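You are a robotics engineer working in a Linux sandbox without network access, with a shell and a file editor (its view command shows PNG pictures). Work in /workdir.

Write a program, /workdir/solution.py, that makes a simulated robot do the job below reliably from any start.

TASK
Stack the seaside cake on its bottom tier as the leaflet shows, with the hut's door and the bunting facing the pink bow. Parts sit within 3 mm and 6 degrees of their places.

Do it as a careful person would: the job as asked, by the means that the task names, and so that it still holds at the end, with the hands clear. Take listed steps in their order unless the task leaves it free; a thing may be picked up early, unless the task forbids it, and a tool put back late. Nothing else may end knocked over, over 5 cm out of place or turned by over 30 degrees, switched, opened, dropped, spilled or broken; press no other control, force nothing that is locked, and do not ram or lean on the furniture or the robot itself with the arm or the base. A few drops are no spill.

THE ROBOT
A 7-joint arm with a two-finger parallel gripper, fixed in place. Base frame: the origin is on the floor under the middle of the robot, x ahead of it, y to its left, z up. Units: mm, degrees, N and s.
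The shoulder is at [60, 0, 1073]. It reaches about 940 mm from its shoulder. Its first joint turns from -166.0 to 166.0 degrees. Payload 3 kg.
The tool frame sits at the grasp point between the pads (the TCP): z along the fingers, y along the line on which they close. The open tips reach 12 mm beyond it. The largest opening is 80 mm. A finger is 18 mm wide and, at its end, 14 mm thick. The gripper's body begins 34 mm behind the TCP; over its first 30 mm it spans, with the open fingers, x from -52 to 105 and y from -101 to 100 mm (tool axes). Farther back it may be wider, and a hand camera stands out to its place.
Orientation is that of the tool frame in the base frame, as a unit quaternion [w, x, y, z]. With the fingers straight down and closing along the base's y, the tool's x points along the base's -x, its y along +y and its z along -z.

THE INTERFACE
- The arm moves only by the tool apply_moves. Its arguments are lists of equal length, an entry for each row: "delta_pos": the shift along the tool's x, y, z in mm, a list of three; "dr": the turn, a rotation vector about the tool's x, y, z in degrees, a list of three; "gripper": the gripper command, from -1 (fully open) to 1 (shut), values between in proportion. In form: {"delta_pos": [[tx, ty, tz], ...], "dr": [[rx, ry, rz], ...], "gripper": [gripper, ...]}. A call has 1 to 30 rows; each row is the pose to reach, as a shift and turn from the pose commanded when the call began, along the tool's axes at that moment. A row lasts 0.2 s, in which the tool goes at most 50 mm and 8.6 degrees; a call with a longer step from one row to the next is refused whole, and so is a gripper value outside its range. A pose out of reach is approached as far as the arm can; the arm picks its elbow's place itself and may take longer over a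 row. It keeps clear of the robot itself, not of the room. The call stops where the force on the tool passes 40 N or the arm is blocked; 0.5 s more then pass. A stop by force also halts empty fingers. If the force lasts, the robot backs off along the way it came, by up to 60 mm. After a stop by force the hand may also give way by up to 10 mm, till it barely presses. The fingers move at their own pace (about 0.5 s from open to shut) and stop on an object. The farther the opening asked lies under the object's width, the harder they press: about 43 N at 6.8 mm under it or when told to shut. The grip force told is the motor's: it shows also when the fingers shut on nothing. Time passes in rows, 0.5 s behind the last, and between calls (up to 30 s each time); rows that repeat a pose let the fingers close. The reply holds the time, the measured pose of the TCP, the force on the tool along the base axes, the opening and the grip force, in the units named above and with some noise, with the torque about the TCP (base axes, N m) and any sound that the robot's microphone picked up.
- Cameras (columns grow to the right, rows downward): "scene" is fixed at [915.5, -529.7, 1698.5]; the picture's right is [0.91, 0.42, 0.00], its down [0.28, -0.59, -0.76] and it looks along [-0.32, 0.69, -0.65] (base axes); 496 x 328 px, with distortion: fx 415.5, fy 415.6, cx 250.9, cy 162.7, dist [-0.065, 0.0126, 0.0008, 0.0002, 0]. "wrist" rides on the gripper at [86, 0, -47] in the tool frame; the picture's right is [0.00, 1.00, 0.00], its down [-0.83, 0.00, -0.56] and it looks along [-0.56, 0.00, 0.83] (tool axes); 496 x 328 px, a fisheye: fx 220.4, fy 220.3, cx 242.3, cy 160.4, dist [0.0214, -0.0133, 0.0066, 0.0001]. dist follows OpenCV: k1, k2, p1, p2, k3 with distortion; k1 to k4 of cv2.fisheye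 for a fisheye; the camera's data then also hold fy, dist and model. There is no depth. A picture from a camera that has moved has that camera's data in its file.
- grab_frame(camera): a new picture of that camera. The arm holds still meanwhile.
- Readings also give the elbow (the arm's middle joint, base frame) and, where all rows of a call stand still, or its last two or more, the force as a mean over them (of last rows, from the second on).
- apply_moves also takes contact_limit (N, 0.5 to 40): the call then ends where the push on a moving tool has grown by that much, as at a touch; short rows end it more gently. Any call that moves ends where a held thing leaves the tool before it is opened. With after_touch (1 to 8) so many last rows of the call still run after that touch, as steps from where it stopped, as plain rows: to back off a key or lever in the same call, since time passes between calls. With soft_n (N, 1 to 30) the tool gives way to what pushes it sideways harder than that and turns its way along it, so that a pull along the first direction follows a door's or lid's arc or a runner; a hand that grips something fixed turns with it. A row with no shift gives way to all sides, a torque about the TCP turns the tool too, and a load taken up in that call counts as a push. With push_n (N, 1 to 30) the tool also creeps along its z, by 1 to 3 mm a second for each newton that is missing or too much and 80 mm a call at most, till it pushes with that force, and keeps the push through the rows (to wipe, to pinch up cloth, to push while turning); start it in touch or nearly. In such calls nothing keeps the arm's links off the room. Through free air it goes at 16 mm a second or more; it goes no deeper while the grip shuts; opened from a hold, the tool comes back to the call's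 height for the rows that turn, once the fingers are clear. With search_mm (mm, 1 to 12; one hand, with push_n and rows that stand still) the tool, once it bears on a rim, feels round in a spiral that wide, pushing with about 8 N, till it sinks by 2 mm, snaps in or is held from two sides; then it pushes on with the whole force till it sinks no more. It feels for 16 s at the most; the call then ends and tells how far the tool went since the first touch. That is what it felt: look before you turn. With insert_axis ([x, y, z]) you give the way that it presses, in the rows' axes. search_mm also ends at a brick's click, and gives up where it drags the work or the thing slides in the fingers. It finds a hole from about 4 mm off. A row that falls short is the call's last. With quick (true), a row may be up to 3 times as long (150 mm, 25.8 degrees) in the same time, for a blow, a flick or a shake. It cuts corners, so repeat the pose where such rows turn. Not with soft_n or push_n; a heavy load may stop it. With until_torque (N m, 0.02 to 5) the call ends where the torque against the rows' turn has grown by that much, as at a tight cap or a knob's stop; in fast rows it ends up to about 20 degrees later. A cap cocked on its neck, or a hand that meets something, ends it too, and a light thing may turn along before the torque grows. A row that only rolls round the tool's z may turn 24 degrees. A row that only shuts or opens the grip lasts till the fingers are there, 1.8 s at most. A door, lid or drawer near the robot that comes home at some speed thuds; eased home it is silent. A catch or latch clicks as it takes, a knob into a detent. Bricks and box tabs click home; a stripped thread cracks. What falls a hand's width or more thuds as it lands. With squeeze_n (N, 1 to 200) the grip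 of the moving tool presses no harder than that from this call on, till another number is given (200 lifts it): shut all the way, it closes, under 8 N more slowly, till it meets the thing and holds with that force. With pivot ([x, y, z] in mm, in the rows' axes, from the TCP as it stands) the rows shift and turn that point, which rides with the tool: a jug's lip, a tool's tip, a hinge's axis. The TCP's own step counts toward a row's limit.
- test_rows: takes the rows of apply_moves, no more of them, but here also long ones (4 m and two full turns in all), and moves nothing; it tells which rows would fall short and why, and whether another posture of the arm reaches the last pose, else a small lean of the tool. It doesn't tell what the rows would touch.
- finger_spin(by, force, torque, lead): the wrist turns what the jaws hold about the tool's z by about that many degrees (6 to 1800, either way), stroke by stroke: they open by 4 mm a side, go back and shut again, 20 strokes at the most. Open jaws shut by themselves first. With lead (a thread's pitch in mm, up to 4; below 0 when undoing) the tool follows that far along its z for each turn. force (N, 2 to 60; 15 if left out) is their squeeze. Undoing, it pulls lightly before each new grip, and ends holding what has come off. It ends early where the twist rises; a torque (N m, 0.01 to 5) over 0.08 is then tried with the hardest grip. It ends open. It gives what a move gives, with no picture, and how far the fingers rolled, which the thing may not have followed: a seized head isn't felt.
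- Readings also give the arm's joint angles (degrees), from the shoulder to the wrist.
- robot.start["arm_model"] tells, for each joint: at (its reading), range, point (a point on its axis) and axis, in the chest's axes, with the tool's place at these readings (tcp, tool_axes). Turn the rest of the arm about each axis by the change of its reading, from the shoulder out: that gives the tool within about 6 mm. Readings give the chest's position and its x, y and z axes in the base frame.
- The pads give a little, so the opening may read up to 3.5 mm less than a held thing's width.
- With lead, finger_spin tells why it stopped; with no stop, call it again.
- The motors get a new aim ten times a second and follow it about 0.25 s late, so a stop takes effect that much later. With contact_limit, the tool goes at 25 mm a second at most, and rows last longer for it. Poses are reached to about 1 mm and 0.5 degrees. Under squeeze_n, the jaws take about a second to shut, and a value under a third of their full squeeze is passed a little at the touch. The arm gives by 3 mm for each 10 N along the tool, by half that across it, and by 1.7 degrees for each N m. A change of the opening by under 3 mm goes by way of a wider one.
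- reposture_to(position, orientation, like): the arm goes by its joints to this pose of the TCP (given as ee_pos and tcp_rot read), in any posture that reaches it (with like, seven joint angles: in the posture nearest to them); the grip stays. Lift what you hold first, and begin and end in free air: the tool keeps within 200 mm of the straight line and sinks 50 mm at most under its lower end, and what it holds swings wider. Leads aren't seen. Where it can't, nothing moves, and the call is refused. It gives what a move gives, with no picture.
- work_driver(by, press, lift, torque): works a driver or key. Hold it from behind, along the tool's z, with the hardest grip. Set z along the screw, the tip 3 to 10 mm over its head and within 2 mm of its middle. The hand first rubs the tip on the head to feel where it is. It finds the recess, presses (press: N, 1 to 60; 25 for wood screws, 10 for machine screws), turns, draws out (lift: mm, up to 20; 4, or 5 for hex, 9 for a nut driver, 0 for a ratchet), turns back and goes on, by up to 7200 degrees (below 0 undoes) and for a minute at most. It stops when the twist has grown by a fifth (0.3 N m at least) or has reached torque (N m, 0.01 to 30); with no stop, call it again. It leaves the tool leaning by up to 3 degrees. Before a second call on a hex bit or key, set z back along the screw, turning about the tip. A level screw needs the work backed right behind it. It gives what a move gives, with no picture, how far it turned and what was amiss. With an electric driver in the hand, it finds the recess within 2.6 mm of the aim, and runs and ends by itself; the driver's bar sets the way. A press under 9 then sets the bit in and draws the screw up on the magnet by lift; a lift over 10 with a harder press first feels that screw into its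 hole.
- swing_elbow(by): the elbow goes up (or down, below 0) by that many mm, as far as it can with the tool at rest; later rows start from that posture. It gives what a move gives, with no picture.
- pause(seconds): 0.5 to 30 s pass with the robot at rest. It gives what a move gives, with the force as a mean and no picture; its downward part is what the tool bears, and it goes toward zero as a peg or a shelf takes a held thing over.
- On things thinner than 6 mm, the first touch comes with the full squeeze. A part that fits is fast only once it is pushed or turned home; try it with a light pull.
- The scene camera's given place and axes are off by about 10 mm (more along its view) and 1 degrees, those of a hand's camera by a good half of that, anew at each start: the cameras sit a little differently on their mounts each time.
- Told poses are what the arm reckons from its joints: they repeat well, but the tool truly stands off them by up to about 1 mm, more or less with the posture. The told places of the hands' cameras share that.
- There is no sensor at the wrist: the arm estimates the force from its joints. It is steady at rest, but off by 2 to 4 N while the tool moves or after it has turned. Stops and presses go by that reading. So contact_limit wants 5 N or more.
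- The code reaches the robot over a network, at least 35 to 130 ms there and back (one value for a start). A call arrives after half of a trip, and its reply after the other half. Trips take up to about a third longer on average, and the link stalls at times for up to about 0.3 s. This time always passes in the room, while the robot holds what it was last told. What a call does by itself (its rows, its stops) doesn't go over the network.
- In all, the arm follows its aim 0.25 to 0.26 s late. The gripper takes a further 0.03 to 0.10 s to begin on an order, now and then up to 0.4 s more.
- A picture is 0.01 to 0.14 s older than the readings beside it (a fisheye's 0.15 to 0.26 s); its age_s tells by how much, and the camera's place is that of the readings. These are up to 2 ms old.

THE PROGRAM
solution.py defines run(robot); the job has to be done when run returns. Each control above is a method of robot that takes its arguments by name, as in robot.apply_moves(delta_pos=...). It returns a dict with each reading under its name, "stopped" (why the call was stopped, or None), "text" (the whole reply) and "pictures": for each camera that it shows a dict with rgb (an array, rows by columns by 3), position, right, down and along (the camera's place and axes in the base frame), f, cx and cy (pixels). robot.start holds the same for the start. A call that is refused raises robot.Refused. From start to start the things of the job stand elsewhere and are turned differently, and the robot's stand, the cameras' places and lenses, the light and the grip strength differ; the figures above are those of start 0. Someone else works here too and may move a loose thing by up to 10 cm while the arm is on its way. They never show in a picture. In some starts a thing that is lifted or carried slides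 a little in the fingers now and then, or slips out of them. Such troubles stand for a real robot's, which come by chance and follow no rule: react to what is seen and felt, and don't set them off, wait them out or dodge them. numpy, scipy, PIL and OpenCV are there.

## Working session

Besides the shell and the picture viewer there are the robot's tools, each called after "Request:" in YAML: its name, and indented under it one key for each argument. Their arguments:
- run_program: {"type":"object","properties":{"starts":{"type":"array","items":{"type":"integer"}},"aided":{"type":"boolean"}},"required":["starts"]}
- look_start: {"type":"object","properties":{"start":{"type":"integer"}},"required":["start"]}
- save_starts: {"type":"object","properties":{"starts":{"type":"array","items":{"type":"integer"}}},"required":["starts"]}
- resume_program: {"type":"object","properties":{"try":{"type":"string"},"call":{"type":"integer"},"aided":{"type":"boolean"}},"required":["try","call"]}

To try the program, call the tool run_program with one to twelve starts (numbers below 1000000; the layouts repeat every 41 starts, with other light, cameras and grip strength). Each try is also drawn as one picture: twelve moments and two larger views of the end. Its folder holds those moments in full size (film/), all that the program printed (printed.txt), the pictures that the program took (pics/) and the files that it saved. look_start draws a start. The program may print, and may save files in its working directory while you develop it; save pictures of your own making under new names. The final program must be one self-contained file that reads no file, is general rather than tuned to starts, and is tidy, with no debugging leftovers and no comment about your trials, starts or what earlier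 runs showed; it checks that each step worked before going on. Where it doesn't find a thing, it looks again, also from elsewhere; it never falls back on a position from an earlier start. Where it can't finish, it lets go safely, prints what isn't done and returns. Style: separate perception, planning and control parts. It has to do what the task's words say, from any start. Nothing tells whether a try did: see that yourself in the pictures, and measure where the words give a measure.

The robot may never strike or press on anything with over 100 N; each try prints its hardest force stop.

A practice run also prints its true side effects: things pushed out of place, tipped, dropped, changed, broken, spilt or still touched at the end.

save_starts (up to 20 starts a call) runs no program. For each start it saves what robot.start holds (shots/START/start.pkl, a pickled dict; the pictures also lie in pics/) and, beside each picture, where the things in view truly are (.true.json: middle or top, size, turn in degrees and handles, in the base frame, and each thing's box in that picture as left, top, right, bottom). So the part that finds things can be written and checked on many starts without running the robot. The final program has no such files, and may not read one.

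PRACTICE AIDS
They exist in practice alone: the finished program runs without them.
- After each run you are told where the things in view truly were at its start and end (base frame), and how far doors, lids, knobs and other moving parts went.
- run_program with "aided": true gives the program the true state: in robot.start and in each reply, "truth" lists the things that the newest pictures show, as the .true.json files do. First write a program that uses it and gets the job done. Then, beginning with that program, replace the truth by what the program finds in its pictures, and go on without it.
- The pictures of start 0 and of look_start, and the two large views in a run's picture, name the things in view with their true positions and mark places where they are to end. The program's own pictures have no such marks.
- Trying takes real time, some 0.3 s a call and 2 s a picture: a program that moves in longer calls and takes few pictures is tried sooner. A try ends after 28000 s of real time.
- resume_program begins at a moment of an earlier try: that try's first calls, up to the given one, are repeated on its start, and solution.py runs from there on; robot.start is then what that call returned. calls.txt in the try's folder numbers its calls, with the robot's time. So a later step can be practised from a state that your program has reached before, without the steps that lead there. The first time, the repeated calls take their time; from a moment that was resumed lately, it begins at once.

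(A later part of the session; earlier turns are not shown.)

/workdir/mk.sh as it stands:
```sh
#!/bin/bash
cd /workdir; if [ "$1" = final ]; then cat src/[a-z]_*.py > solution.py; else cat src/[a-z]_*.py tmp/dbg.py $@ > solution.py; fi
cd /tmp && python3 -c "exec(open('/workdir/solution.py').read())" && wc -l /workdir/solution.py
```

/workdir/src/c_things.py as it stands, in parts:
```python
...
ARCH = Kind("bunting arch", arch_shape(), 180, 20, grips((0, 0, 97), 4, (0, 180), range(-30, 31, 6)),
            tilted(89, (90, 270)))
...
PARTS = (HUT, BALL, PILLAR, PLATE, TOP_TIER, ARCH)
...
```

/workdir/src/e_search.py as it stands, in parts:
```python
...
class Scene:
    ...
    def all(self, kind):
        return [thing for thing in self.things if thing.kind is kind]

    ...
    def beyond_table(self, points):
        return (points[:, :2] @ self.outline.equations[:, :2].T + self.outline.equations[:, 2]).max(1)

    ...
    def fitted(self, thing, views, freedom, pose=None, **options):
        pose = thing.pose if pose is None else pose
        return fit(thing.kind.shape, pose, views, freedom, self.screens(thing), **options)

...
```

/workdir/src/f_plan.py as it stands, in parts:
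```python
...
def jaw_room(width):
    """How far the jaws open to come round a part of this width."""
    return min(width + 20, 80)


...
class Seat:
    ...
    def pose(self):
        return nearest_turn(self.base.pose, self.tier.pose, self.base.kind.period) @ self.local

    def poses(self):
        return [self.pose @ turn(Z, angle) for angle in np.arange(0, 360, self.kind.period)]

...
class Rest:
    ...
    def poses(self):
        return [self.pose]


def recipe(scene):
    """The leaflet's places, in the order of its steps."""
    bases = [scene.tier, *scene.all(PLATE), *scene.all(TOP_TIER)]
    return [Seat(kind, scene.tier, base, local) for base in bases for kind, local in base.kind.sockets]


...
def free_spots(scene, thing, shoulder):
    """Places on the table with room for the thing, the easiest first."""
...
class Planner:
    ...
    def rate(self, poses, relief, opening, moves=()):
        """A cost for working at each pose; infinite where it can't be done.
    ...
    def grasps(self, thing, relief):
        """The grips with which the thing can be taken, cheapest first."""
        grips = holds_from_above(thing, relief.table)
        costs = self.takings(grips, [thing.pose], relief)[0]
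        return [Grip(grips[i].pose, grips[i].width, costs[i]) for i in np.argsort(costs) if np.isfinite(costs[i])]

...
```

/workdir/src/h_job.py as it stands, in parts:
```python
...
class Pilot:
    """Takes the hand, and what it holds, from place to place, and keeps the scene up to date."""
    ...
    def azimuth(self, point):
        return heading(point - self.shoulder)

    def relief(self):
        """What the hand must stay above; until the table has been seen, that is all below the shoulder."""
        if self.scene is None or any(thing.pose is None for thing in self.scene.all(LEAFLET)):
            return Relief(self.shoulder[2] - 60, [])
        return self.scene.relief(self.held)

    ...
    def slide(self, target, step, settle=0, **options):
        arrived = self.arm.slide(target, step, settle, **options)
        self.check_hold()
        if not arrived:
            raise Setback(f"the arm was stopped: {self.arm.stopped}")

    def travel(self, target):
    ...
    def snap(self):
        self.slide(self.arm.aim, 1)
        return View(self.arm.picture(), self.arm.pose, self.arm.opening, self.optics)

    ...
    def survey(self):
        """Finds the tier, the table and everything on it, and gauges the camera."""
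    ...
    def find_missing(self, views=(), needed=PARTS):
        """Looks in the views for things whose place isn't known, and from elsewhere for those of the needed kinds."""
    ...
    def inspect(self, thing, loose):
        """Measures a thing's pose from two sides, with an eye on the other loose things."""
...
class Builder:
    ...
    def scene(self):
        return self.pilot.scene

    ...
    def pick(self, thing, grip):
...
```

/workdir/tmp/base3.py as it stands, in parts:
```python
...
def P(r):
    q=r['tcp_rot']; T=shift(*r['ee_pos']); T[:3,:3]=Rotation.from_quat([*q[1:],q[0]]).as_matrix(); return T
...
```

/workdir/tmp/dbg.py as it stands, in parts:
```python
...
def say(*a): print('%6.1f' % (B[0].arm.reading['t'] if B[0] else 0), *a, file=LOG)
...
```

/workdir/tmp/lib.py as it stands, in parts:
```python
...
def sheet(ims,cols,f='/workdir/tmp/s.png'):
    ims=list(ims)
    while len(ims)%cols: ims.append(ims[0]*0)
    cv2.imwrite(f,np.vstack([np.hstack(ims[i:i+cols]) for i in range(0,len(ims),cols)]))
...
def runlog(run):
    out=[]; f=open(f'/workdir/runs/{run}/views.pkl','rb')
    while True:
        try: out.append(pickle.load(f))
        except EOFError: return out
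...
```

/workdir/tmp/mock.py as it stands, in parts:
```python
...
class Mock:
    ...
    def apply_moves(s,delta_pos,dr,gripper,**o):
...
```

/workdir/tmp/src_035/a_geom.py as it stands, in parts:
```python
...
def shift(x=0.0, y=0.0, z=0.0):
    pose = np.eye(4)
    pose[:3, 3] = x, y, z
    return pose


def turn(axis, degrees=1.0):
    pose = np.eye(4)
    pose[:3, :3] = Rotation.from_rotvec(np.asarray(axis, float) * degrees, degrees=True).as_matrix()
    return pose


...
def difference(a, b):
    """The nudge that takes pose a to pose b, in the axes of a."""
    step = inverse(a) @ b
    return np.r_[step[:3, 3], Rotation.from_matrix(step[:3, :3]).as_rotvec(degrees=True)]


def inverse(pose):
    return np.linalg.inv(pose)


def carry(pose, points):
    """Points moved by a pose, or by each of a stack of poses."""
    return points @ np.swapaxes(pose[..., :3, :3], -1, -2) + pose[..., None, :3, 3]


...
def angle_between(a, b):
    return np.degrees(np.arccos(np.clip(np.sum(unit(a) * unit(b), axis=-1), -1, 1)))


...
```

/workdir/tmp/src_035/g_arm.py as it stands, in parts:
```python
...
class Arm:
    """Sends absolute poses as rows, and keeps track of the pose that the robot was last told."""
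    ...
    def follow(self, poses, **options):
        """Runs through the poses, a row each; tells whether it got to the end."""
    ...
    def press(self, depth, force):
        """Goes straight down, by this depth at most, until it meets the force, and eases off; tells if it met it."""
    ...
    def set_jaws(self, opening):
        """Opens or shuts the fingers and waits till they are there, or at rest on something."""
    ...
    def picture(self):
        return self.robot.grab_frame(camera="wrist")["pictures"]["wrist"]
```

```bash
cd /workdir; cat > tmp/drop2.py <<'E'
# ---- practice only: lets the arch fall once in mid-carry
RNG = np.random.default_rng(int(time.time())); DROPPED = set(); DROP = [False]
KINDS_TO_DROP = (ARCH,)
_travel = Pilot.travel
def _tr(self, target):
    DROP[0] = bool(self.held and self.held.kind in KINDS_TO_DROP and self.held.kind not in DROPPED)
    if DROP[0]: DROPPED.add(self.held.kind)
    return _travel(self, target)
Pilot.travel = _tr
_fol = Arm.follow
def _fo(self, poses, **k):
    if not DROP[0]: return _fol(self, poses, **k)
    DROP[0] = False; n = int(RNG.integers(2, min(len(poses), 9) + 1))
    if n > 6: _fol(self, poses[:n - 4]); poses = poses[n - 4:]; n = 4
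    chunk = (list(poses) + [poses[-1]] * 3)[:n + 2]
    rows = np.array([difference(self.aim, p) for p in chunk]); g = 1 - 2 * min(80, self.opening + 14) / 80
    self.reading = self.robot.apply_moves(delta_pos=rows[:, :3].tolist(), dr=rows[:, 3:].tolist(), gripper=[1.0] * (n - 1) + [g] * 3)
    self.aim = self.pose; say('DROP', B[0].pilot.held.kind.name, self.pose[:3, 3].round(), self.reading.get('heard')); self.set_jaws(0)
    return False
Arm.follow = _fo
_fm = Pilot.find_missing
def _fm2(self, views=(), needed=PARTS):
    try: return _fm(self, views, needed)
    except Setback:
        say('TRUTH', [(t['name'], t['centre'], t['yaw'], t['tilt']) for t in self.arm.truth if t['name'] in [x.kind.name for x in self.scene.things if x.pose is None]]); raise
Pilot.find_missing = _fm2
E
./mk.sh tmp/drop2.py; python3 -c "print([(s,s%41) for s in range(320,345)])"
```

```text
2070 /workdir/solution.py
[(320, 33), (321, 34), (322, 35), (323, 36), (324, 37), (325, 38), (326, 39), (327, 40), (328, 0), (329, 1), (330, 2), (331, 3), (332, 4), (333, 5), (334, 6), (335, 7), (336, 8), (337, 9), (338, 10), (339, 11), (340, 12), (341, 13), (342, 14), (343, 15), (344, 16)]
```

Request:
run_program:
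  starts: [322,323,324,325,328,332,333,334]
  aided: true

```text
start 322: the program ran to its end; ended at 712 s after 454 calls; force stops 0; side effects: none; picture: runs/036_start322/film.png
truly, at the start (base frame, mm): bottom tier middle [311.0, 553.0, 780.0], turned -55.0 degrees; cake pillar middle [25.0, 629.0, 801.0], turned -45.0 degrees; cake pillar middle [70.0, 584.0, 801.0], turned -45.0 degrees; cake pillar middle [70.0, 675.0, 801.0], turned -45.0 degrees; cake pillar middle [116.0, 629.0, 801.0], turned -45.0 degrees; separator plate middle [152.0, 788.0, 763.0], turned 32.0 degrees; top tier middle [587.0, 348.0, 796.0], turned 126.0 degrees; beach hut middle [403.0, 181.0, 775.0], turned 99.0 degrees; beach ball middle [603.0, 535.0, 762.0], turned 35.0 degrees; bunting arch middle [446.0, 326.0, 799.0], turned -45.0 degrees
truly, at the end (base frame, mm): bottom tier middle [310.0, 552.0, 780.0], turned -55.0 degrees; cake pillar middle [363.0, 543.0, 839.0], turned -138.0 degrees; cake pillar middle [320.0, 605.0, 839.0], turned -130.0 degrees; cake pillar middle [301.0, 499.0, 839.0], turned -85.0 degrees; cake pillar middle [258.0, 562.0, 839.0], turned -143.0 degrees; separator plate middle [310.0, 552.0, 911.0], turned -55.0 degrees; top tier middle [310.0, 552.0, 957.0], turned 125.0 degrees; beach hut middle [311.0, 552.0, 839.0], turned -55.0 degrees; beach ball middle [350.0, 496.0, 824.0], turned -114.0 degrees; bunting arch middle [310.0, 552.0, 997.0], turned -55.0 degrees
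Setback: the bunting arch slipped out of the fingers.
The cake is stacked.

start 323: the program ran to its end; ended at 985 s after 627 calls; force stops 0; side effects: sc bunting on the floor; picture: runs/036_start323/film.png
truly, at the start (base frame, mm): bottom tier middle [549.0, 266.0, 780.0], turned -52.0 degrees; cake pillar middle [344.0, 382.0, 801.0], turned -45.0 degrees; cake pillar middle [389.0, 337.0, 801.0], turned -45.0 degrees; cake pillar middle [389.0, 427.0, 801.0], turned -45.0 degrees; cake pillar middle [434.0, 382.0, 801.0], turned -45.0 degrees; separator plate middle [446.0, 530.0, 763.0], turned 38.0 degrees; top tier middle [922.0, 192.0, 796.0], turned -112.0 degrees; beach hut middle [810.0, 298.0, 775.0], turned 53.0 degrees; beach ball middle [660.0, 20.0, 762.0], turned -152.0 degrees; bunting arch middle [765.0, 79.0, 799.0], turned -45.0 degrees
truly, at the end (base frame, mm): bottom tier middle [549.0, 266.0, 780.0], turned -52.0 degrees; cake pillar middle [602.0, 260.0, 839.0], turned -52.0 degrees; cake pillar middle [495.0, 273.0, 839.0], turned -50.0 degrees; cake pillar middle [542.0, 213.0, 839.0], turned -52.0 degrees; separator plate middle [549.0, 267.0, 911.0], turned -52.0 degrees; top tier middle [548.0, 267.0, 957.0], turned 128.0 degrees; beach hut middle [549.0, 267.0, 839.0], turned -52.0 degrees; beach ball middle [592.0, 212.0, 824.0], turned -97.0 degrees; bunting arch middle [257.0, 183.0, 3.0], turned 158.0 degrees
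Setback: the bunting arch slipped out of the fingers.
Setback: the bunting arch slipped out of the fingers.
Setback: the bunting arch isn't where it was.
Setback: the bunting arch isn't where it was.
Setback: the bunting arch isn't where it was.
Setback: the bunting arch is nowhere to be seen.
Setback: the bunting arch isn't where it was.
Setback: the bunting arch isn't where it was.
Not done: bunting arch.

start 324: the program ran to its end; ended at 826 s after 567 calls; force stops 0; side effects: none; picture: runs/036_start324/film.png
truly, at the start (base frame, mm): bottom tier middle [499.0, 284.0, 780.0], turned 62.0 degrees; cake pillar middle [308.0, 417.0, 801.0], turned -45.0 degrees; cake pillar middle [354.0, 372.0, 801.0], turned -45.0 degrees; cake pillar middle [354.0, 462.0, 801.0], turned -45.0 degrees; cake pillar middle [399.0, 417.0, 801.0], turned -45.0 degrees; separator plate middle [435.0, 583.0, 763.0], turned 53.0 degrees; top tier middle [884.0, 334.0, 796.0], turned 168.0 degrees; beach hut middle [617.0, 148.0, 775.0], turned -30.0 degrees; beach ball middle [805.0, 107.0, 762.0], turned -112.0 degrees; bunting arch middle [729.0, 114.0, 799.0], turned -45.0 degrees
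truly, at the end (base frame, mm): bottom tier middle [498.0, 283.0, 780.0], turned 62.0 degrees; cake pillar middle [549.0, 299.0, 839.0], turned 56.0 degrees; cake pillar middle [446.0, 268.0, 839.0], turned 59.0 degrees; cake pillar middle [513.0, 232.0, 839.0], turned 64.0 degrees; separator plate middle [498.0, 284.0, 911.0], turned 152.0 degrees; top tier middle [497.0, 285.0, 957.0], turned -117.0 degrees; bunting arch middle [498.0, 284.0, 998.0], turned -117.0 degrees
Setback: the bunting arch slipped out of the fingers.
Setback: the bunting arch cannot be put down as it is held.
The cake is stacked.

start 325: the program ran to its end; ended at 1335 s after 704 calls; force stops 0; side effects: none; picture: runs/036_start325/film.png
truly, at the start (base frame, mm): bottom tier middle [232.0, 652.0, 780.0], turned 35.0 degrees; cake pillar middle [-77.0, 513.0, 801.0], turned 0.0 degrees; cake pillar middle [-13.0, 513.0, 801.0], turned 0.0 degrees; cake pillar middle [-77.0, 577.0, 801.0], turned 0.0 degrees; cake pillar middle [-13.0, 577.0, 801.0], turned 0.0 degrees; separator plate middle [-62.0, 712.0, 763.0], turned 2.0 degrees; top tier middle [576.0, 628.0, 796.0], turned -77.0 degrees; beach hut middle [435.0, 452.0, 775.0], turned 93.0 degrees; beach ball middle [311.0, 467.0, 762.0], turned -29.0 degrees; bunting arch middle [435.0, 596.0, 799.0], turned 0.0 degrees
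truly, at the end (base frame, mm): bottom tier middle [232.0, 652.0, 780.0], turned 35.0 degrees; cake pillar middle [285.0, 642.0, 839.0], turned -144.0 degrees; cake pillar middle [223.0, 599.0, 839.0], turned -87.0 degrees; cake pillar middle [179.0, 661.0, 839.0], turned -116.0 degrees; separator plate middle [232.0, 652.0, 911.0], turned 35.0 degrees; top tier middle [232.0, 652.0, 957.0], turned 34.0 degrees; beach hut middle [232.0, 652.0, 839.0], turned 35.0 degrees; bunting arch middle [381.0, 751.0, 743.0], turned -22.0 degrees
Setback: the bunting arch slipped out of the fingers.
Setback: the bunting arch isn't where it was.
Setback: the bunting arch isn't where it was.
Setback: the bunting arch isn't where it was.
Setback: there is no way to take hold of the bunting arch.
Setback: the bunting arch isn't where it was.
Setback: there is no way to take hold of the bunting arch.
Setback: the bunting arch isn't where it was.
Not done: bunting arch.

start 328: the program ran to its end; ended at 1073 s after 679 calls; force stops 0; side effects: none; picture: runs/036_start328/film.png
truly, at the start (base frame, mm): bottom tier middle [463.0, 381.0, 780.0], turned -54.0 degrees; cake pillar middle [237.0, 488.0, 801.0], turned -45.0 degrees; cake pillar middle [283.0, 443.0, 801.0], turned -45.0 degrees; cake pillar middle [283.0, 533.0, 801.0], turned -45.0 degrees; cake pillar middle [328.0, 488.0, 801.0], turned -45.0 degrees; separator plate middle [376.0, 641.0, 763.0], turned -116.0 degrees; top tier middle [795.0, 256.0, 796.0], turned 84.0 degrees; beach hut middle [583.0, 85.0, 775.0], turned 121.0 degrees; beach ball middle [680.0, 351.0, 762.0], turned -107.0 degrees; bunting arch middle [658.0, 185.0, 799.0], turned -45.0 degrees
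truly, at the end (base frame, mm): bottom tier middle [462.0, 381.0, 780.0], turned -53.0 degrees; cake pillar middle [515.0, 373.0, 839.0], turned 120.0 degrees; cake pillar middle [454.0, 328.0, 839.0], turned 129.0 degrees; cake pillar middle [409.0, 389.0, 839.0], turned 126.0 degrees; separator plate middle [463.0, 381.0, 911.0], turned -144.0 degrees; top tier middle [462.0, 382.0, 957.0], turned -54.0 degrees; beach hut middle [462.0, 381.0, 839.0], turned -53.0 degrees; beach ball middle [504.0, 326.0, 824.0], turned 81.0 degrees; bunting arch middle [506.0, 261.0, 784.0], turned 44.0 degrees
Setback: the bunting arch slipped out of the fingers.
Setback: the bunting arch had to be put back.
Setback: the bunting arch has shifted in the fingers.
Setback: the bunting arch had to be put back.
Setback: the bunting arch has shifted in the fingers.
Setback: the bunting arch had to be put back.
Setback: the bunting arch has shifted in the fingers.
Setback: the bunting arch had to be put back.
Setback: the bunting arch has shifted in the fingers.
Setback: the bunting arch had to be put back.
Not done: bunting arch.

start 332: the program ran to its end; ended at 623 s after 418 calls; force stops 0; side effects: none; picture: runs/036_start332/film.png
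truly, at the start (base frame, mm): bottom tier middle [517.0, 327.0, 780.0], turned 160.0 degrees; cake pillar middle [273.0, 453.0, 801.0], turned -45.0 degrees; cake pillar middle [318.0, 407.0, 801.0], turned -45.0 degrees; cake pillar middle [318.0, 498.0, 801.0], turned -45.0 degrees; cake pillar middle [363.0, 453.0, 801.0], turned -45.0 degrees; separator plate middle [339.0, 644.0, 763.0], turned -148.0 degrees; top tier middle [796.0, 205.0, 796.0], turned -50.0 degrees; beach hut middle [732.0, 436.0, 775.0], turned -21.0 degrees; beach ball middle [805.0, 335.0, 762.0], turned 152.0 degrees; bunting arch middle [694.0, 150.0, 799.0], turned -45.0 degrees
truly, at the end (base frame, mm): bottom tier middle [516.0, 326.0, 780.0], turned 160.0 degrees; cake pillar middle [494.0, 375.0, 839.0], turned 162.0 degrees; cake pillar middle [468.0, 303.0, 839.0], turned 160.0 degrees; cake pillar middle [539.0, 277.0, 839.0], turned -169.0 degrees; separator plate middle [517.0, 326.0, 911.0], turned 160.0 degrees; top tier middle [517.0, 325.0, 957.0], turned 160.0 degrees; beach hut middle [517.0, 326.0, 839.0], turned 160.0 degrees; beach ball middle [452.0, 350.0, 824.0], turned 100.0 degrees; bunting arch middle [517.0, 324.0, 998.0], turned -20.0 degrees
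Setback: the bunting arch slipped out of the fingers.
The cake is stacked.

start 333: the program ran to its end; ended at 696 s after 436 calls; force stops 0; side effects: none; picture: runs/036_start333/film.png
truly, at the start (base frame, mm): bottom tier middle [541.0, 343.0, 780.0], turned -99.0 degrees; cake pillar middle [413.0, 577.0, 801.0], turned -90.0 degrees; cake pillar middle [413.0, 513.0, 801.0], turned -90.0 degrees; cake pillar middle [477.0, 577.0, 801.0], turned -90.0 degrees; cake pillar middle [477.0, 513.0, 801.0], turned -90.0 degrees; separator plate middle [597.0, 603.0, 763.0], turned 170.0 degrees; top tier middle [681.0, 129.0, 796.0], turned -34.0 degrees; beach hut middle [364.0, 389.0, 775.0], turned 133.0 degrees; beach ball middle [574.0, 186.0, 762.0], turned 98.0 degrees; bunting arch middle [496.0, 65.0, 799.0], turned -90.0 degrees
truly, at the end (base frame, mm): bottom tier middle [540.0, 342.0, 780.0], turned -100.0 degrees; cake pillar middle [571.0, 298.0, 839.0], turned -93.0 degrees; cake pillar middle [585.0, 373.0, 839.0], turned -92.0 degrees; cake pillar middle [496.0, 312.0, 840.0], turned -93.0 degrees; cake pillar middle [510.0, 387.0, 839.0], turned -102.0 degrees; separator plate middle [540.0, 342.0, 911.0], turned -100.0 degrees; top tier middle [540.0, 342.0, 957.0], turned -101.0 degrees; beach hut middle [540.0, 342.0, 839.0], turned -100.0 degrees; beach ball middle [528.0, 274.0, 824.0], turned 21.0 degrees; bunting arch middle [538.0, 342.0, 998.0], turned -101.0 degrees
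Setback: the top tier isn't where it was.
Setback: the bunting arch slipped out of the fingers.
The cake is stacked.

start 334: the program ran to its end; ended at 896 s after 565 calls; force stops 0; side effects: sc bunting on the floor; picture: runs/036_start334/film.png
truly, at the start (base frame, mm): bottom tier middle [335.0, 441.0, 780.0], turned -144.0 degrees; cake pillar middle [96.0, 559.0, 801.0], turned -45.0 degrees; cake pillar middle [141.0, 513.0, 801.0], turned -45.0 degrees; cake pillar middle [141.0, 604.0, 801.0], turned -45.0 degrees; cake pillar middle [186.0, 559.0, 801.0], turned -45.0 degrees; separator plate middle [238.0, 728.0, 763.0], turned -113.0 degrees; top tier middle [578.0, 530.0, 796.0], turned -62.0 degrees; beach hut middle [670.0, 275.0, 775.0], turned -40.0 degrees; beach ball middle [546.0, 123.0, 762.0], turned -120.0 degrees; bunting arch middle [517.0, 256.0, 799.0], turned -45.0 degrees
truly, at the end (base frame, mm): bottom tier middle [334.0, 440.0, 780.0], turned -144.0 degrees; cake pillar middle [387.0, 432.0, 839.0], turned 179.0 degrees; cake pillar middle [326.0, 387.0, 839.0], turned 98.0 degrees; cake pillar middle [281.0, 449.0, 839.0], turned -152.0 degrees; separator plate middle [334.0, 440.0, 911.0], turned -54.0 degrees; top tier middle [334.0, 441.0, 957.0], turned 36.0 degrees; beach hut middle [334.0, 441.0, 839.0], turned -144.0 degrees; beach ball middle [279.0, 400.0, 824.0], turned 66.0 degrees; bunting arch middle [437.0, 239.0, 3.0], turned 53.0 degrees
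Setback: the cake pillar slipped out of the fingers.
Setback: the cake pillar slipped out of the fingers.
Setback: the bunting arch slipped out of the fingers.
Setback: the arm didn't arrive: stopped in row 18: the held thing left the tool; the commanded pose is now the measured one.
Setback: the bunting arch slipped out of the fingers.
Setback: the bunting arch isn't where it was.
Setback: the bunting arch isn't where it was.
Setback: the bunting arch isn't where it was.
Setback: the bunting arch isn't where it was.
Setback: the bunting arch isn't where it was.
Not done: bunting arch.
```

```bash
cd /workdir; for s in 322 323 324 332 333 334; do echo "== $s"; awk '/DROP/ {on=1} on' runs/036_start$s/trace.txt | sed 's/np.float64//' | cut -c1-165 | head -17; done
```

```text
== 322
 566.1 DROP bunting arch [ 416.  470. 1047.] thud
 568.1 SETBACK the bunting arch slipped out of the fingers v 59
 578.0 locate bunting arch [60, 61] True p[449.9 427.9 741.7] y149.4 t88.5 0.65 ERR [-1.4  0.9  0.1] y-1 t89 2.8s
 592.3 locate bunting arch [62, 63] True p[449.9 427.2 743.1] y-30.3 t88.6 0.70 ERR [-1.6  0.3  1.4] y-0 t89 2.7s
 592.3 transfer bunting arch ((21.1), 4.8, 'lean 29/60', 'p[481.9  66.4 742.6] y-30.3 t89.0') 17.4s
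 612.8 press 8 6 True went 4.2 side [-0.1  0.3] [0.1, 0.8, -0.1]
 618.7 picked bunting arch v 64 w 3.8
 624.7 sight 65 hand [-0.1  0.3  0.2 -0.  -0.4  0.4] 0.64 w 3.8 ERR [-1.1  1.   1.4] y-1 t90
 627.6 sight 66 hand [ 0.   0.2 -0.4  0.2  0.  -0.1] 0.62 w 3.8 ERR [-0.9  0.9  1.7] y0 t90
 632.1 press 8 8 True went 2.3 side [0.2 0.4] [0.6, -0.5, 0.0]
 636.1 place False True
 646.9 locate bunting arch [67, 68] True p[481.6  66.8 742.8] y-30.3 t88.7 0.67 ERR [-0.8  1.   1. ] y-0 t89 3.7s
 646.9 transfer bunting arch ((7.3), 72.8, 'lean 47/42', 'seat') 20.0s
 668.7 press 8 6 True went 5.1 side [0.2 0.3] [-0.3, -1.3, -0.5]
 674.1 picked bunting arch v 69 w 71.8
 679.7 posture True [ 67.  -3.   0. 130. -55.  25.  77.] [ 51.  -3.  16. 130. -54.  25.  76.] None
 681.3 sight 70 hand [-1.5  0.6  0.5 -0.2  0.2 -0.2] 0.81 base [-0.7 -1.9 -0.1  0. ] 0.75 w 71.8 ERR [-1.1  1.  -0.2] y0 t0
== 323
 532.9 DROP bunting arch [ 604.  245. 1125.] thud
 535.0 SETBACK the bunting arch slipped out of the fingers v 58
 545.9 locate bunting arch [59, 60] True p[549.4  91.4 743.1] y-134.9 t87.1 0.78 ERR [-3.   0.9  2.8] y-1 t89 13.6s
 562.3 locate bunting arch [61, 62] True p[550.5  90.2 742.8] y-134.5 t88.5 0.71 ERR [-1.6 -0.1  1.3] y-0 t89 2.6s
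 562.3 transfer bunting arch ((13.3), 72.8, 'lean 46/42', 'seat') 12.1s
 580.5 press 8 6 True went 4.3 side [ 1.2 -0.4] [-1.3, 0.5, -0.6]
 586.0 picked bunting arch v 63 w 71.4
 599.3    follow None {'heard': 'thud'} [557.4, 273.0, 1029.4] w 39.6
 600.1 sight 64 hand [ -0.    1.1   3.8  -3.7 -12.6   0.9] 0.43 base [-0.1 -2.3 -0.3  0. ] 0.65 w 23.7 ERR [ 292.8   83.7 1043.3] y-28 t89
 601.9 SETBACK the bunting arch slipped out of the fingers v 64
 618.1 locate bunting arch [65, 66] False None False  11.9s
 636.8 locate bunting arch [67, 68, 69] False None False  18.8s
 660.3 locate bunting arch [70, 71, 72, 73] True p[-285.1 1188.4  796.8] y90.1 t68.9 0.53 ERR [-492.1 1014.7  813.5] y-68 t89 16.1s
 660.3 SETBACK the bunting arch isn't where it was v 73
 681.5 locate bunting arch [74, 75] False None False  7.1s
 700.0 locate bunting arch [76, 77, 78] False None False  10.0s
 724.3 locate bunting arch [79, 80, 81, 82] True p[-282.8 1175.5  800.6] y-84.9 t70.0 0.55 ERR [-490.3 1006.1  816.2] y-63 t89 10.3s
== 324
 563.9 DROP bunting arch [680. 182. 985.] None
 565.9 SETBACK the bunting arch slipped out of the fingers v 58
 577.5 locate bunting arch [59, 60] True p[724.7 142.1 766.6] y143.6 t89.6 0.77 ERR [ 1.3 -0.8 -0. ] y1 t89 3.0s
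 590.2 locate bunting arch [61, 62] True p[724.6 142.2 767.1] y143.3 t89.4 0.68 ERR [ 0.9 -0.6  0.8] y0 t89 1.7s
 590.2 transfer bunting arch ((8.3), 72.8, 'lean 41/48', 'seat') 16.2s
 612.2 press 8 6 True went 3.4 side [ 0.  -0.2] [-0.1, -0.8, 1.1]
 617.6 picked bunting arch v 63 w 71.6
 625.9 sight 64 hand [ 0.1  0.2 -1.   0.1 -2.6  0.5] 0.68 base [ 0.5  0.6 -0.   0. ] 0.70 w 71.6 ERR [ 3.  -0.7  1.2] y0 t0
 628.7 sight 65 hand [ 0.4  0.2 -0.3  0.1 -0.2  0.2] 0.72 base [-0.1 -0.2  0.   0.1] 0.74 w 71.6 ERR [ 2.5 -0.8  0.9] y0 t3
 635.0 press 28 8 True went 4.0 side [0.2 0.3] [-0.7, -0.8, 0.9]
 637.7 sight 66 hand [ 0.4 -0.4 -0.2 -0.2 -0.  -0.2] 0.69 base [-0.   0.   0.   0.1] 0.71 w 71.6 ERR [ 3.1 -0.8  1.1] y-0 t3
 643.3 press 28 8 True went 4.7 side [ 0.1 -0.6] [-0.1, -0.4, 0.2]
 646.0 sight 67 hand [ 0.1  0.  -0.6  0.7 -0.8  0.9] 0.68 base [ 0.1 -0.   0.   0.5] 0.69 w 71.6 ERR [ 3.9 -2.1  1.7] y-1 t3
 652.6 press 28 8 True went 3.5 side [-0.5  0.3] [-0.9, 0.1, 0.6]
 655.3 sight 68 hand [ 0.2 -0.1 -0.2  0.3 -0.6  0.1] 0.78 base [-0.1 -0.   0.  -0.4] 0.71 w 71.6 ERR [ 4.6 -1.8  1.4] y-0 t4
 659.6 press 28 8 True went 4.0 side [0.6 0.2] [0.2, -0.7, -0.5]
 662.3 sight 69 hand [ 0.3 -0.1 -0.3  1.2  1.4  1.2] 0.76 base [ 0.1 -0.   0.  -0.2] 0.72 w 71.6 ERR [ 3.5 -1.5  1.4] y-0 t5
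== 332
 524.0 DROP bunting arch [664. 206. 994.] thud
 525.7 SETBACK the bunting arch slipped out of the fingers v 58
 537.2 locate bunting arch [59, 60] True p[866.4 250.6 743.8] y-16.8 t88.9 0.59 ERR [-1.3 -0.7  1.9] y1 t89 7.4s
 553.1 locate bunting arch [61, 62] True p[868.1 250.3 744.4] y162.4 t89.3 0.65 ERR [-0.5 -0.8  2.1] y0 t89 4.3s
 553.1 transfer bunting arch ((9.2), 72.8, 'lean 29/60', 'seat') 12.2s
 573.6 press 8 6 False went 4.9 side [-0.5 -0.3] [-0.6, -0.6, 0.4]
 578.1 picked bunting arch v 63 w 71.5
 586.6 sight 64 hand [ 0.1  0.3  0.6 -0.1  0.2  0.1] 0.64 base [-0.8 -0.6 -0.   0. ] 0.75 w 71.5 ERR [-0.4 -0.3  1.4] y-0 t0
 589.5 sight 65 hand [-0.4 -0.1  0.3  0.1 -0.   0.1] 0.60 base [-0.  -0.1  0.  -0. ] 0.71 w 71.5 ERR [-0.5 -0.9  1. ] y0 t0
 599.6 press 28 8 True went 24.3 side [0.1 0.6] [1.0, -1.0, -0.3]
 604.9 released bunting arch v 66 [  -0.6   -0.6   -0.    -0.    -2.7 -179.8] 0.69 ERR [ 0.4 -0.5  1.3] y0 t1
== 333
 591.2 DROP bunting arch [ 572.  274. 1109.] thud
 593.8 SETBACK the bunting arch slipped out of the fingers v 63
 603.6 locate bunting arch [64, 65] True p[526.5 199.6 765.1] y-7.2 t87.9 0.57 ERR [-1.1  0.4  4.1] y-0 t83 10.3s
 620.1 locate bunting arch [66, 67] True p[526.7 198.9 758.4] y-7.0 t83.5 0.68 ERR [-0.5 -0.   1.6] y0 t83 2.0s
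 620.1 transfer bunting arch ((7.0), 72.8, 'lean 42/42', 'seat') 19.9s
 644.6 press 8 6 False went 6.8 side [-0.3 -0.3] [-1.9, 0.3, -0.8]
 649.5 picked bunting arch v 68 w 72.0
 663.1 sight 69 hand [-0.6  0.2  0.2  0.6 -1.2  0.8] 0.73 base [ 0.3  2.7 -0.1  0.1] 0.80 w 72.0 ERR [ 1.4 -0.5  1.6] y1 t1
 665.6 sight 70 hand [-0.3 -0.3  0.5 -0.2  0.2 -0.3] 0.72 base [ 0.   0.  -0.1 -0. ] 0.74 w 72.0 ERR [ 0.7 -0.6  0.9] y0 t0
 671.7 press 28 8 True went 23.9 side [ 0.4 -0.3] [0.2, 1.1, 1.9]
 677.1 released bunting arch v 71 [ 0.6 -3.7 -0.2 -2.3  0.   0.5] 0.53 ERR [ 1.7 -0.3  1.3] y1 t2
== 334
 634.0 DROP bunting arch [499. 322. 953.] None
 636.4 SETBACK the bunting arch slipped out of the fingers v 68
 648.5 locate bunting arch [69, 70] True p[506.5 280.2 766. ] y-80.8 t93.9 0.78 ERR [-6.6 -0.9  5.3] y-1 t95 4.7s
 661.8 locate bunting arch [71, 72] True p[510.7 280.1 761.6] y-80.1 t94.5 0.74 ERR [-2.5 -0.6  0.3] y-0 t95 2.9s
 661.8 transfer bunting arch ((17.1), 72.8, 'lean 37/60', 'seat') 17.9s
 684.7 press 8 6 True went 3.7 side [-0.2 -0.3] [-1.5, -0.4, 1.6]
 690.6 picked bunting arch v 73 w 71.8
 695.2    follow stopped in row 18: the held thing left the tool; the commanded pose is {'heard': 'thud, thud'} [329.0, 449.4, 1158.1] w 47.6
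 695.2 SETBACK the arm didn't arrive: stopped in row 18: the held thing left the tool; the commanded pose is now the measured one v 73
 698.5    follow None {'heard': 'thud, thud'} [349.3, 333.7, 1096.0] w 0.0
 698.5 SETBACK the bunting arch slipped out of the fingers v 73
 712.4 locate bunting arch [74, 75, 76] True p[-568.2 1639.3  783.2] y73.7 t92.7 0.62 ERR [-953.5 1383.   777.6] y21 t89 18.6s
 712.4 SETBACK the bunting arch isn't where it was v 76
 731.7 locate bunting arch [77, 78] False None False  7.3s
 751.4 locate bunting arch [79, 80, 81] True p[-563.  1664.6  781.7] y52.2 t89.2 0.65 ERR [-956.3 1392.8  779.4] y-1 t89 12.7s
 751.4 SETBACK the bunting arch isn't where it was v 81
 771.0 locate bunting arch [82, 83] False None False  4.8s
```

```bash
cd /workdir; for s in 325 328; do echo "== $s"; awk '/DROP/ {on=1} on' runs/036_start$s/trace.txt | sed 's/np.float64//' | cut -c1-165 | head -30; done; cat > tmp/v24.py <<'E'
exec(open('/workdir/tmp/lib.py').read())
ims=[]
for run,i in (('036_start324',64),('036_start332',64),('036_start333',69),('036_start322',65),('036_start328',64),('036_start325',62)):
    d=runlog(run)[i]; ims.append(d['p']['rgb'][:,:,::-1])
sheet(ims,3)
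E
python3 tmp/v24.py
```

```text
== 325
 550.9 DROP bunting arch [ 286.  657. 1144.] thud
 552.5 SETBACK the bunting arch slipped out of the fingers v 59
 562.8 locate bunting arch [60, 61] True p[355.9 712.7 740.7] y-24.9 t88.2 0.75 ERR [-1.1 -1.9 -0.5] y0 t89 1.5s
 574.6 locate bunting arch [62, 63] True p[356.8 712.1 742. ] y-24.7 t88.3 0.74 ERR [-0.4 -2.3  0.6] y0 t89 3.4s
 574.6 transfer bunting arch None 1.6s
 574.6 rake bunting arch ['p[435.2 761.2 762. ] y90.0 t133.1', 'p[416.1 780.3 762. ] y90.0 t133.1'] 17.2s
 619.6 GONE bunting arch [64, 65] ERR [-19.2  15.6   0.6] y-1 t89
 619.6 locate bunting arch [64, 65] True p[360.9 709.6 741.5] y-24.7 t88.3 0.79 ERR [-0.4 -1.8  0.2] y-1 t89 4.8s
 619.6 SETBACK the bunting arch isn't where it was v 65
 643.3 locate bunting arch [68, 69] True p[360.6 709.2 742.4] y-24.6 t88.3 0.73 ERR [-0.6 -2.2  1. ] y-1 t89 4.2s
 643.3 transfer bunting arch None 1.8s
 643.3 rake bunting arch ['p[439.  758.4 762.5] y90.0 t133.1', 'p[419.9 777.5 762.5] y90.0 t133.1'] 20.0s
 687.3 locate bunting arch [70, 71] True p[363.1 706.7 741.4] y-24.7 t88.0 0.81 ERR [-1.1 -1.7  0.4] y-1 t89 4.9s
 687.3 transfer bunting arch None 1.4s
 687.3 rake bunting arch ['p[443.7 753.6 761.4] y90.0 t133.1', 'p[424.7 772.7 761.4] y90.0 t133.1'] 19.6s
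 734.6 locate bunting arch [72, 73] True p[363.9 706.6 741.3] y-24.3 t88.2 0.80 ERR [-0.7 -1.6  0. ] y-0 t89 3.8s
 734.6 transfer bunting arch None 1.7s
 734.6 rake bunting arch ['p[441.7 756.1 761.4] y90.0 t133.1', 'p[422.6 775.2 761.4] y90.0 t133.1'] 11.7s
 780.3 locate bunting arch [74, 75] True p[363.3 705.1 741.2] y-24.1 t87.8 0.78 ERR [-0.4 -2.1  0.3] y-0 t89 2.7s
 780.3 transfer bunting arch None 1.7s
 780.3 rake bunting arch ['p[443.2 752.4 761.4] y135.0 t133.1', 'p[424.1 771.5 761.4] y135.0 t133.1'] 13.5s
 827.8 locate bunting arch [76, 77] True p[353.3 714.3 741.7] y-23.6 t88.3 0.82 ERR [-0.8 -1.7  0.3] y0 t89 4.0s
 827.8 transfer bunting arch None 0.6s
 827.8 rake bunting arch ['p[430.3 764.3 761.8] y90.0 t133.1', 'p[411.2 783.4 761.8] y90.0 t133.1'] 12.8s
 875.0 GONE bunting arch [78, 79] ERR [-15.7  15.1   0.3] y-1 t89
 875.0 locate bunting arch [78, 79] True p[353.5 712.9 741.3] y-23.7 t88.0 0.74 ERR [-0.6 -1.1  0.2] y-1 t89 1.8s
 875.0 SETBACK the bunting arch isn't where it was v 79
 897.5 locate bunting arch [82, 83] True p[354.1 712.6 741.9] y-23.2 t88.4 0.78 ERR [-0.4 -1.3  0.4] y-0 t89 2.9s
 897.5 transfer bunting arch None 1.2s
 897.5 rake bunting arch ['p[430.4 763.  761.8] y90.0 t133.1', 'p[411.3 782.1 761.8] y90.0 t133.1'] 11.2s
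== 328
 564.8 DROP bunting arch [ 463.  383. 1131.] thud
 566.8 SETBACK the bunting arch slipped out of the fingers v 58
 577.2 locate bunting arch [59, 60] False None False  7.2s
 595.2 locate bunting arch [61, 62, 63] False None False  7.7s
 617.8 locate bunting arch [64, 65, 66, 67] True p[488.9 271.7 836. ] y-132.9 t151.0 0.63 ERR [ 3.6 -3.   4.2] y-2 t142 15.4s
 635.2 locate bunting arch [68, 69] True p[482.4 276.9 828.3] y-132.8 t144.6 0.52 ERR [ 1.3 -0.8 -0.2] y-2 t142 13.7s
 635.2 transfer bunting arch ((13.0), 72.8, 'lean 19/126', 'p[  8.7 672.9 743.4] y-102.1 t89.0') 10.4s
 657.9 press 8 6 False went 8.1 side [ 0.6 -0.4] [0.5, 0.2, -0.1]
 662.5 picked bunting arch v 70 w 71.8
 662.5 place False False
 666.6 sight 71 hand [ 0.4  0.2 -1.1 -1.1  1.6 -0.6] 0.70 w 71.8 ERR [ 0.9 -0.6  0.8] y0 t143
 669.0 sight 72 hand [-0.4 -0.4  0.1 -0.1  0.7 -0.5] 0.74 w 71.8 ERR [ 0.2 -0.3  0.5] y1 t144
 673.3 press 11.1 8 True went 4.9 side [-0.1  0.6] [0.3, 0.0, -1.2]
 677.1 place False True
 677.1 SETBACK the bunting arch had to be put back v 72
 700.4 locate bunting arch [75, 76] True p[480.7 281.5 827.4] y-134.0 t141.3 0.68 ERR [ 0.4 -0.1  0.8] y-0 t142 3.4s
 700.4 transfer bunting arch ((12.1), 72.8, 'lean 21/120', 'p[  9.1 674.4 743.4] y-103.9 t89.0') 10.6s
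 720.6 press 8 6 False went 7.8 side [ 0.1 -0.3] [-0.5, 0.0, -0.1]
 725.2 picked bunting arch v 77 w 71.8
 739.1 sight 78 hand [ 0.6  0.2 -0.1 -0.7  0.1 -0.4] 0.78 w 71.8 ERR [-0.6  0.3  1.6] y0 t89
 740.7 SETBACK the bunting arch has shifted in the fingers v 78
 753.3 place False False
 762.2 sight 81 hand [-0.5 -0.3 -0.1  0.1  0.2  0. ] 0.77 w 71.8 ERR [ 0.4 -0.3  1.1] y-0 t141
 764.6 sight 82 hand [ 0.   0.3 -0.2 -0.2  0.  -0.1] 0.78 w 71.8 ERR [-0.2  0.2  1.3] y0 t141
 768.4 press 8 8 True went 2.4 side [ 0.2 -0.2] [0.3, -0.3, 1.2]
 772.2 place False True
 772.2 SETBACK the bunting arch had to be put back v 82
 795.8 locate bunting arch [85, 86] True p[481.  282.7 827.3] y-134.9 t141.5 0.67 ERR [0.2 0.8 0.6] y-1 t142 1.7s
 795.8 transfer bunting arch ((12.1), 72.8, 'lean 21/120', 'p[  9.1 675.3 743.4] y-104.8 t89.0') 8.4s
 816.3 press 8 6 False went 7.9 side [0.4 0. ] [-0.5, -1.0, -0.3]
```

View /workdir/tmp/s.png

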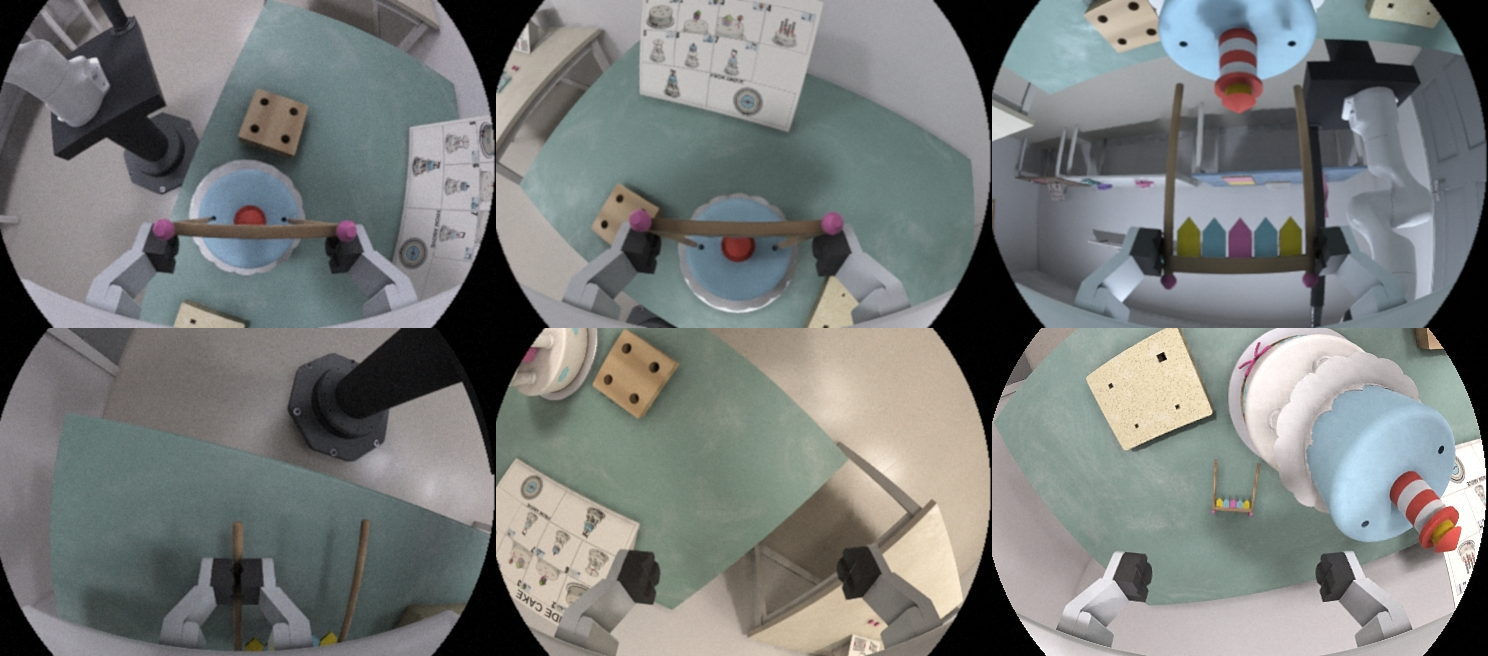

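```bash
cd /workdir; cat > tmp/hold.py <<'E'
# ---- practice only: how well the tip grips hold a lying arch
def run(robot):
    b = Builder(robot); p, arm, P = b.pilot, b.arm, b.planner
    p.survey(); b.seats = recipe(b.scene); sc = b.scene; th = sc.all(ARCH)[0]
    p.inspect(th, []); g = P.grasps(th, sc.relief(th))[0]; b.pick(th, g)
    spots = free_spots(sc, th, p.shoulder); spots = [s for s in spots if sc.beyond_table(s[None])[0] < -130]; s = spots[0]; az = p.azimuth(s)
    for a in (0, 180):
        for t in (-50, 50):
            pose = shift(*s) @ turn(Z, az + a) @ turn(X, t) @ shift(z=-60); pose = shift(z=sc.table + 12 - carry(pose, ARCH.shape.corners)[:, 2].min()) @ pose
            tool = pose @ inverse(p.in_hand)
            if np.isfinite(P.rate(tool[None], sc.relief(th), 20)[0]): best = tool
    p.travel(shift(z=30) @ best); p.slide(best, 6); arm.set_jaws(40); p.held = None; p.slide(shift(z=60) @ arm.aim, 10); arm.set_jaws(80)
    th.pose = None; p.find_missing([p.snap()])
    trials = [(lean, w, lift, sq) for lean in (42, 60) for w in (72.8, 4.8) for lift in (1, 0) for sq in (20, 7)] * 2
    np.random.default_rng(int(time.time())).shuffle(trials)
    for lean, w, lift, sq in trials:
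      try:
        arm.set_jaws(80); p.find_missing(); p.inspect(th, [])
        gs = [g for g in P.grasps(th, sc.relief(th)) if g.width == w and abs(angle_between(g.pose[:3, 2], -Z) - lean) < 1]
        if not gs: print('none', lean, w); continue
        g = gs[0]; T = th.pose @ g.pose
        p.travel(T @ shift(z=-70)); arm.set_jaws(jaw_room(w)); v = [p.snap()]; th.pose = sc.fitted(th, v, (1, 1, 0.3, 0.3, 0.3, 0.5)); T = th.pose @ g.pose
        p.slide(T, 5, 1, contact_limit=8); z0 = arm.pose[2, 3]; met = arm.press(8, 6); went = z0 - arm.pose[2, 3]
        p.slide(shift(z=lift) @ arm.aim, 1); low = arm.aim; arm.SQUEEZE = sq; arm.set_jaws(0); w0 = arm.opening; t0 = arm.reading['t']
        arm.slide(shift(z=20) @ low, 8); held = 0
        for k in range(6):
            arm.follow([shift(z=20 + 25 * (i % 2)) @ low for i in range(24)])
            if arm.opening < w0 - 3 or arm.stopped: break
            held += 1
        arm.picture(); tr = [t for t in arm.truth if t['name'] == ARCH.name]
        print('lean', lean, 'w', w, 'lift', lift, 'sq', sq, 'went %.1f' % went, met, 'w0', w0, arm.opening, 'held', held, tr and tr[0]['tilt'])
        if held == 6: arm.slide(shift(z=1.5) @ low, 5); arm.set_jaws(jaw_room(w))
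        arm.SQUEEZE = 20; arm.slide(arm.aim @ shift(z=-60), 10)
      except Setback as e: print(e); arm.slide(shift(z=40) @ arm.aim, 8)
E
./mk.sh tmp/hold.py
```

```text
2078 /workdir/solution.py
```

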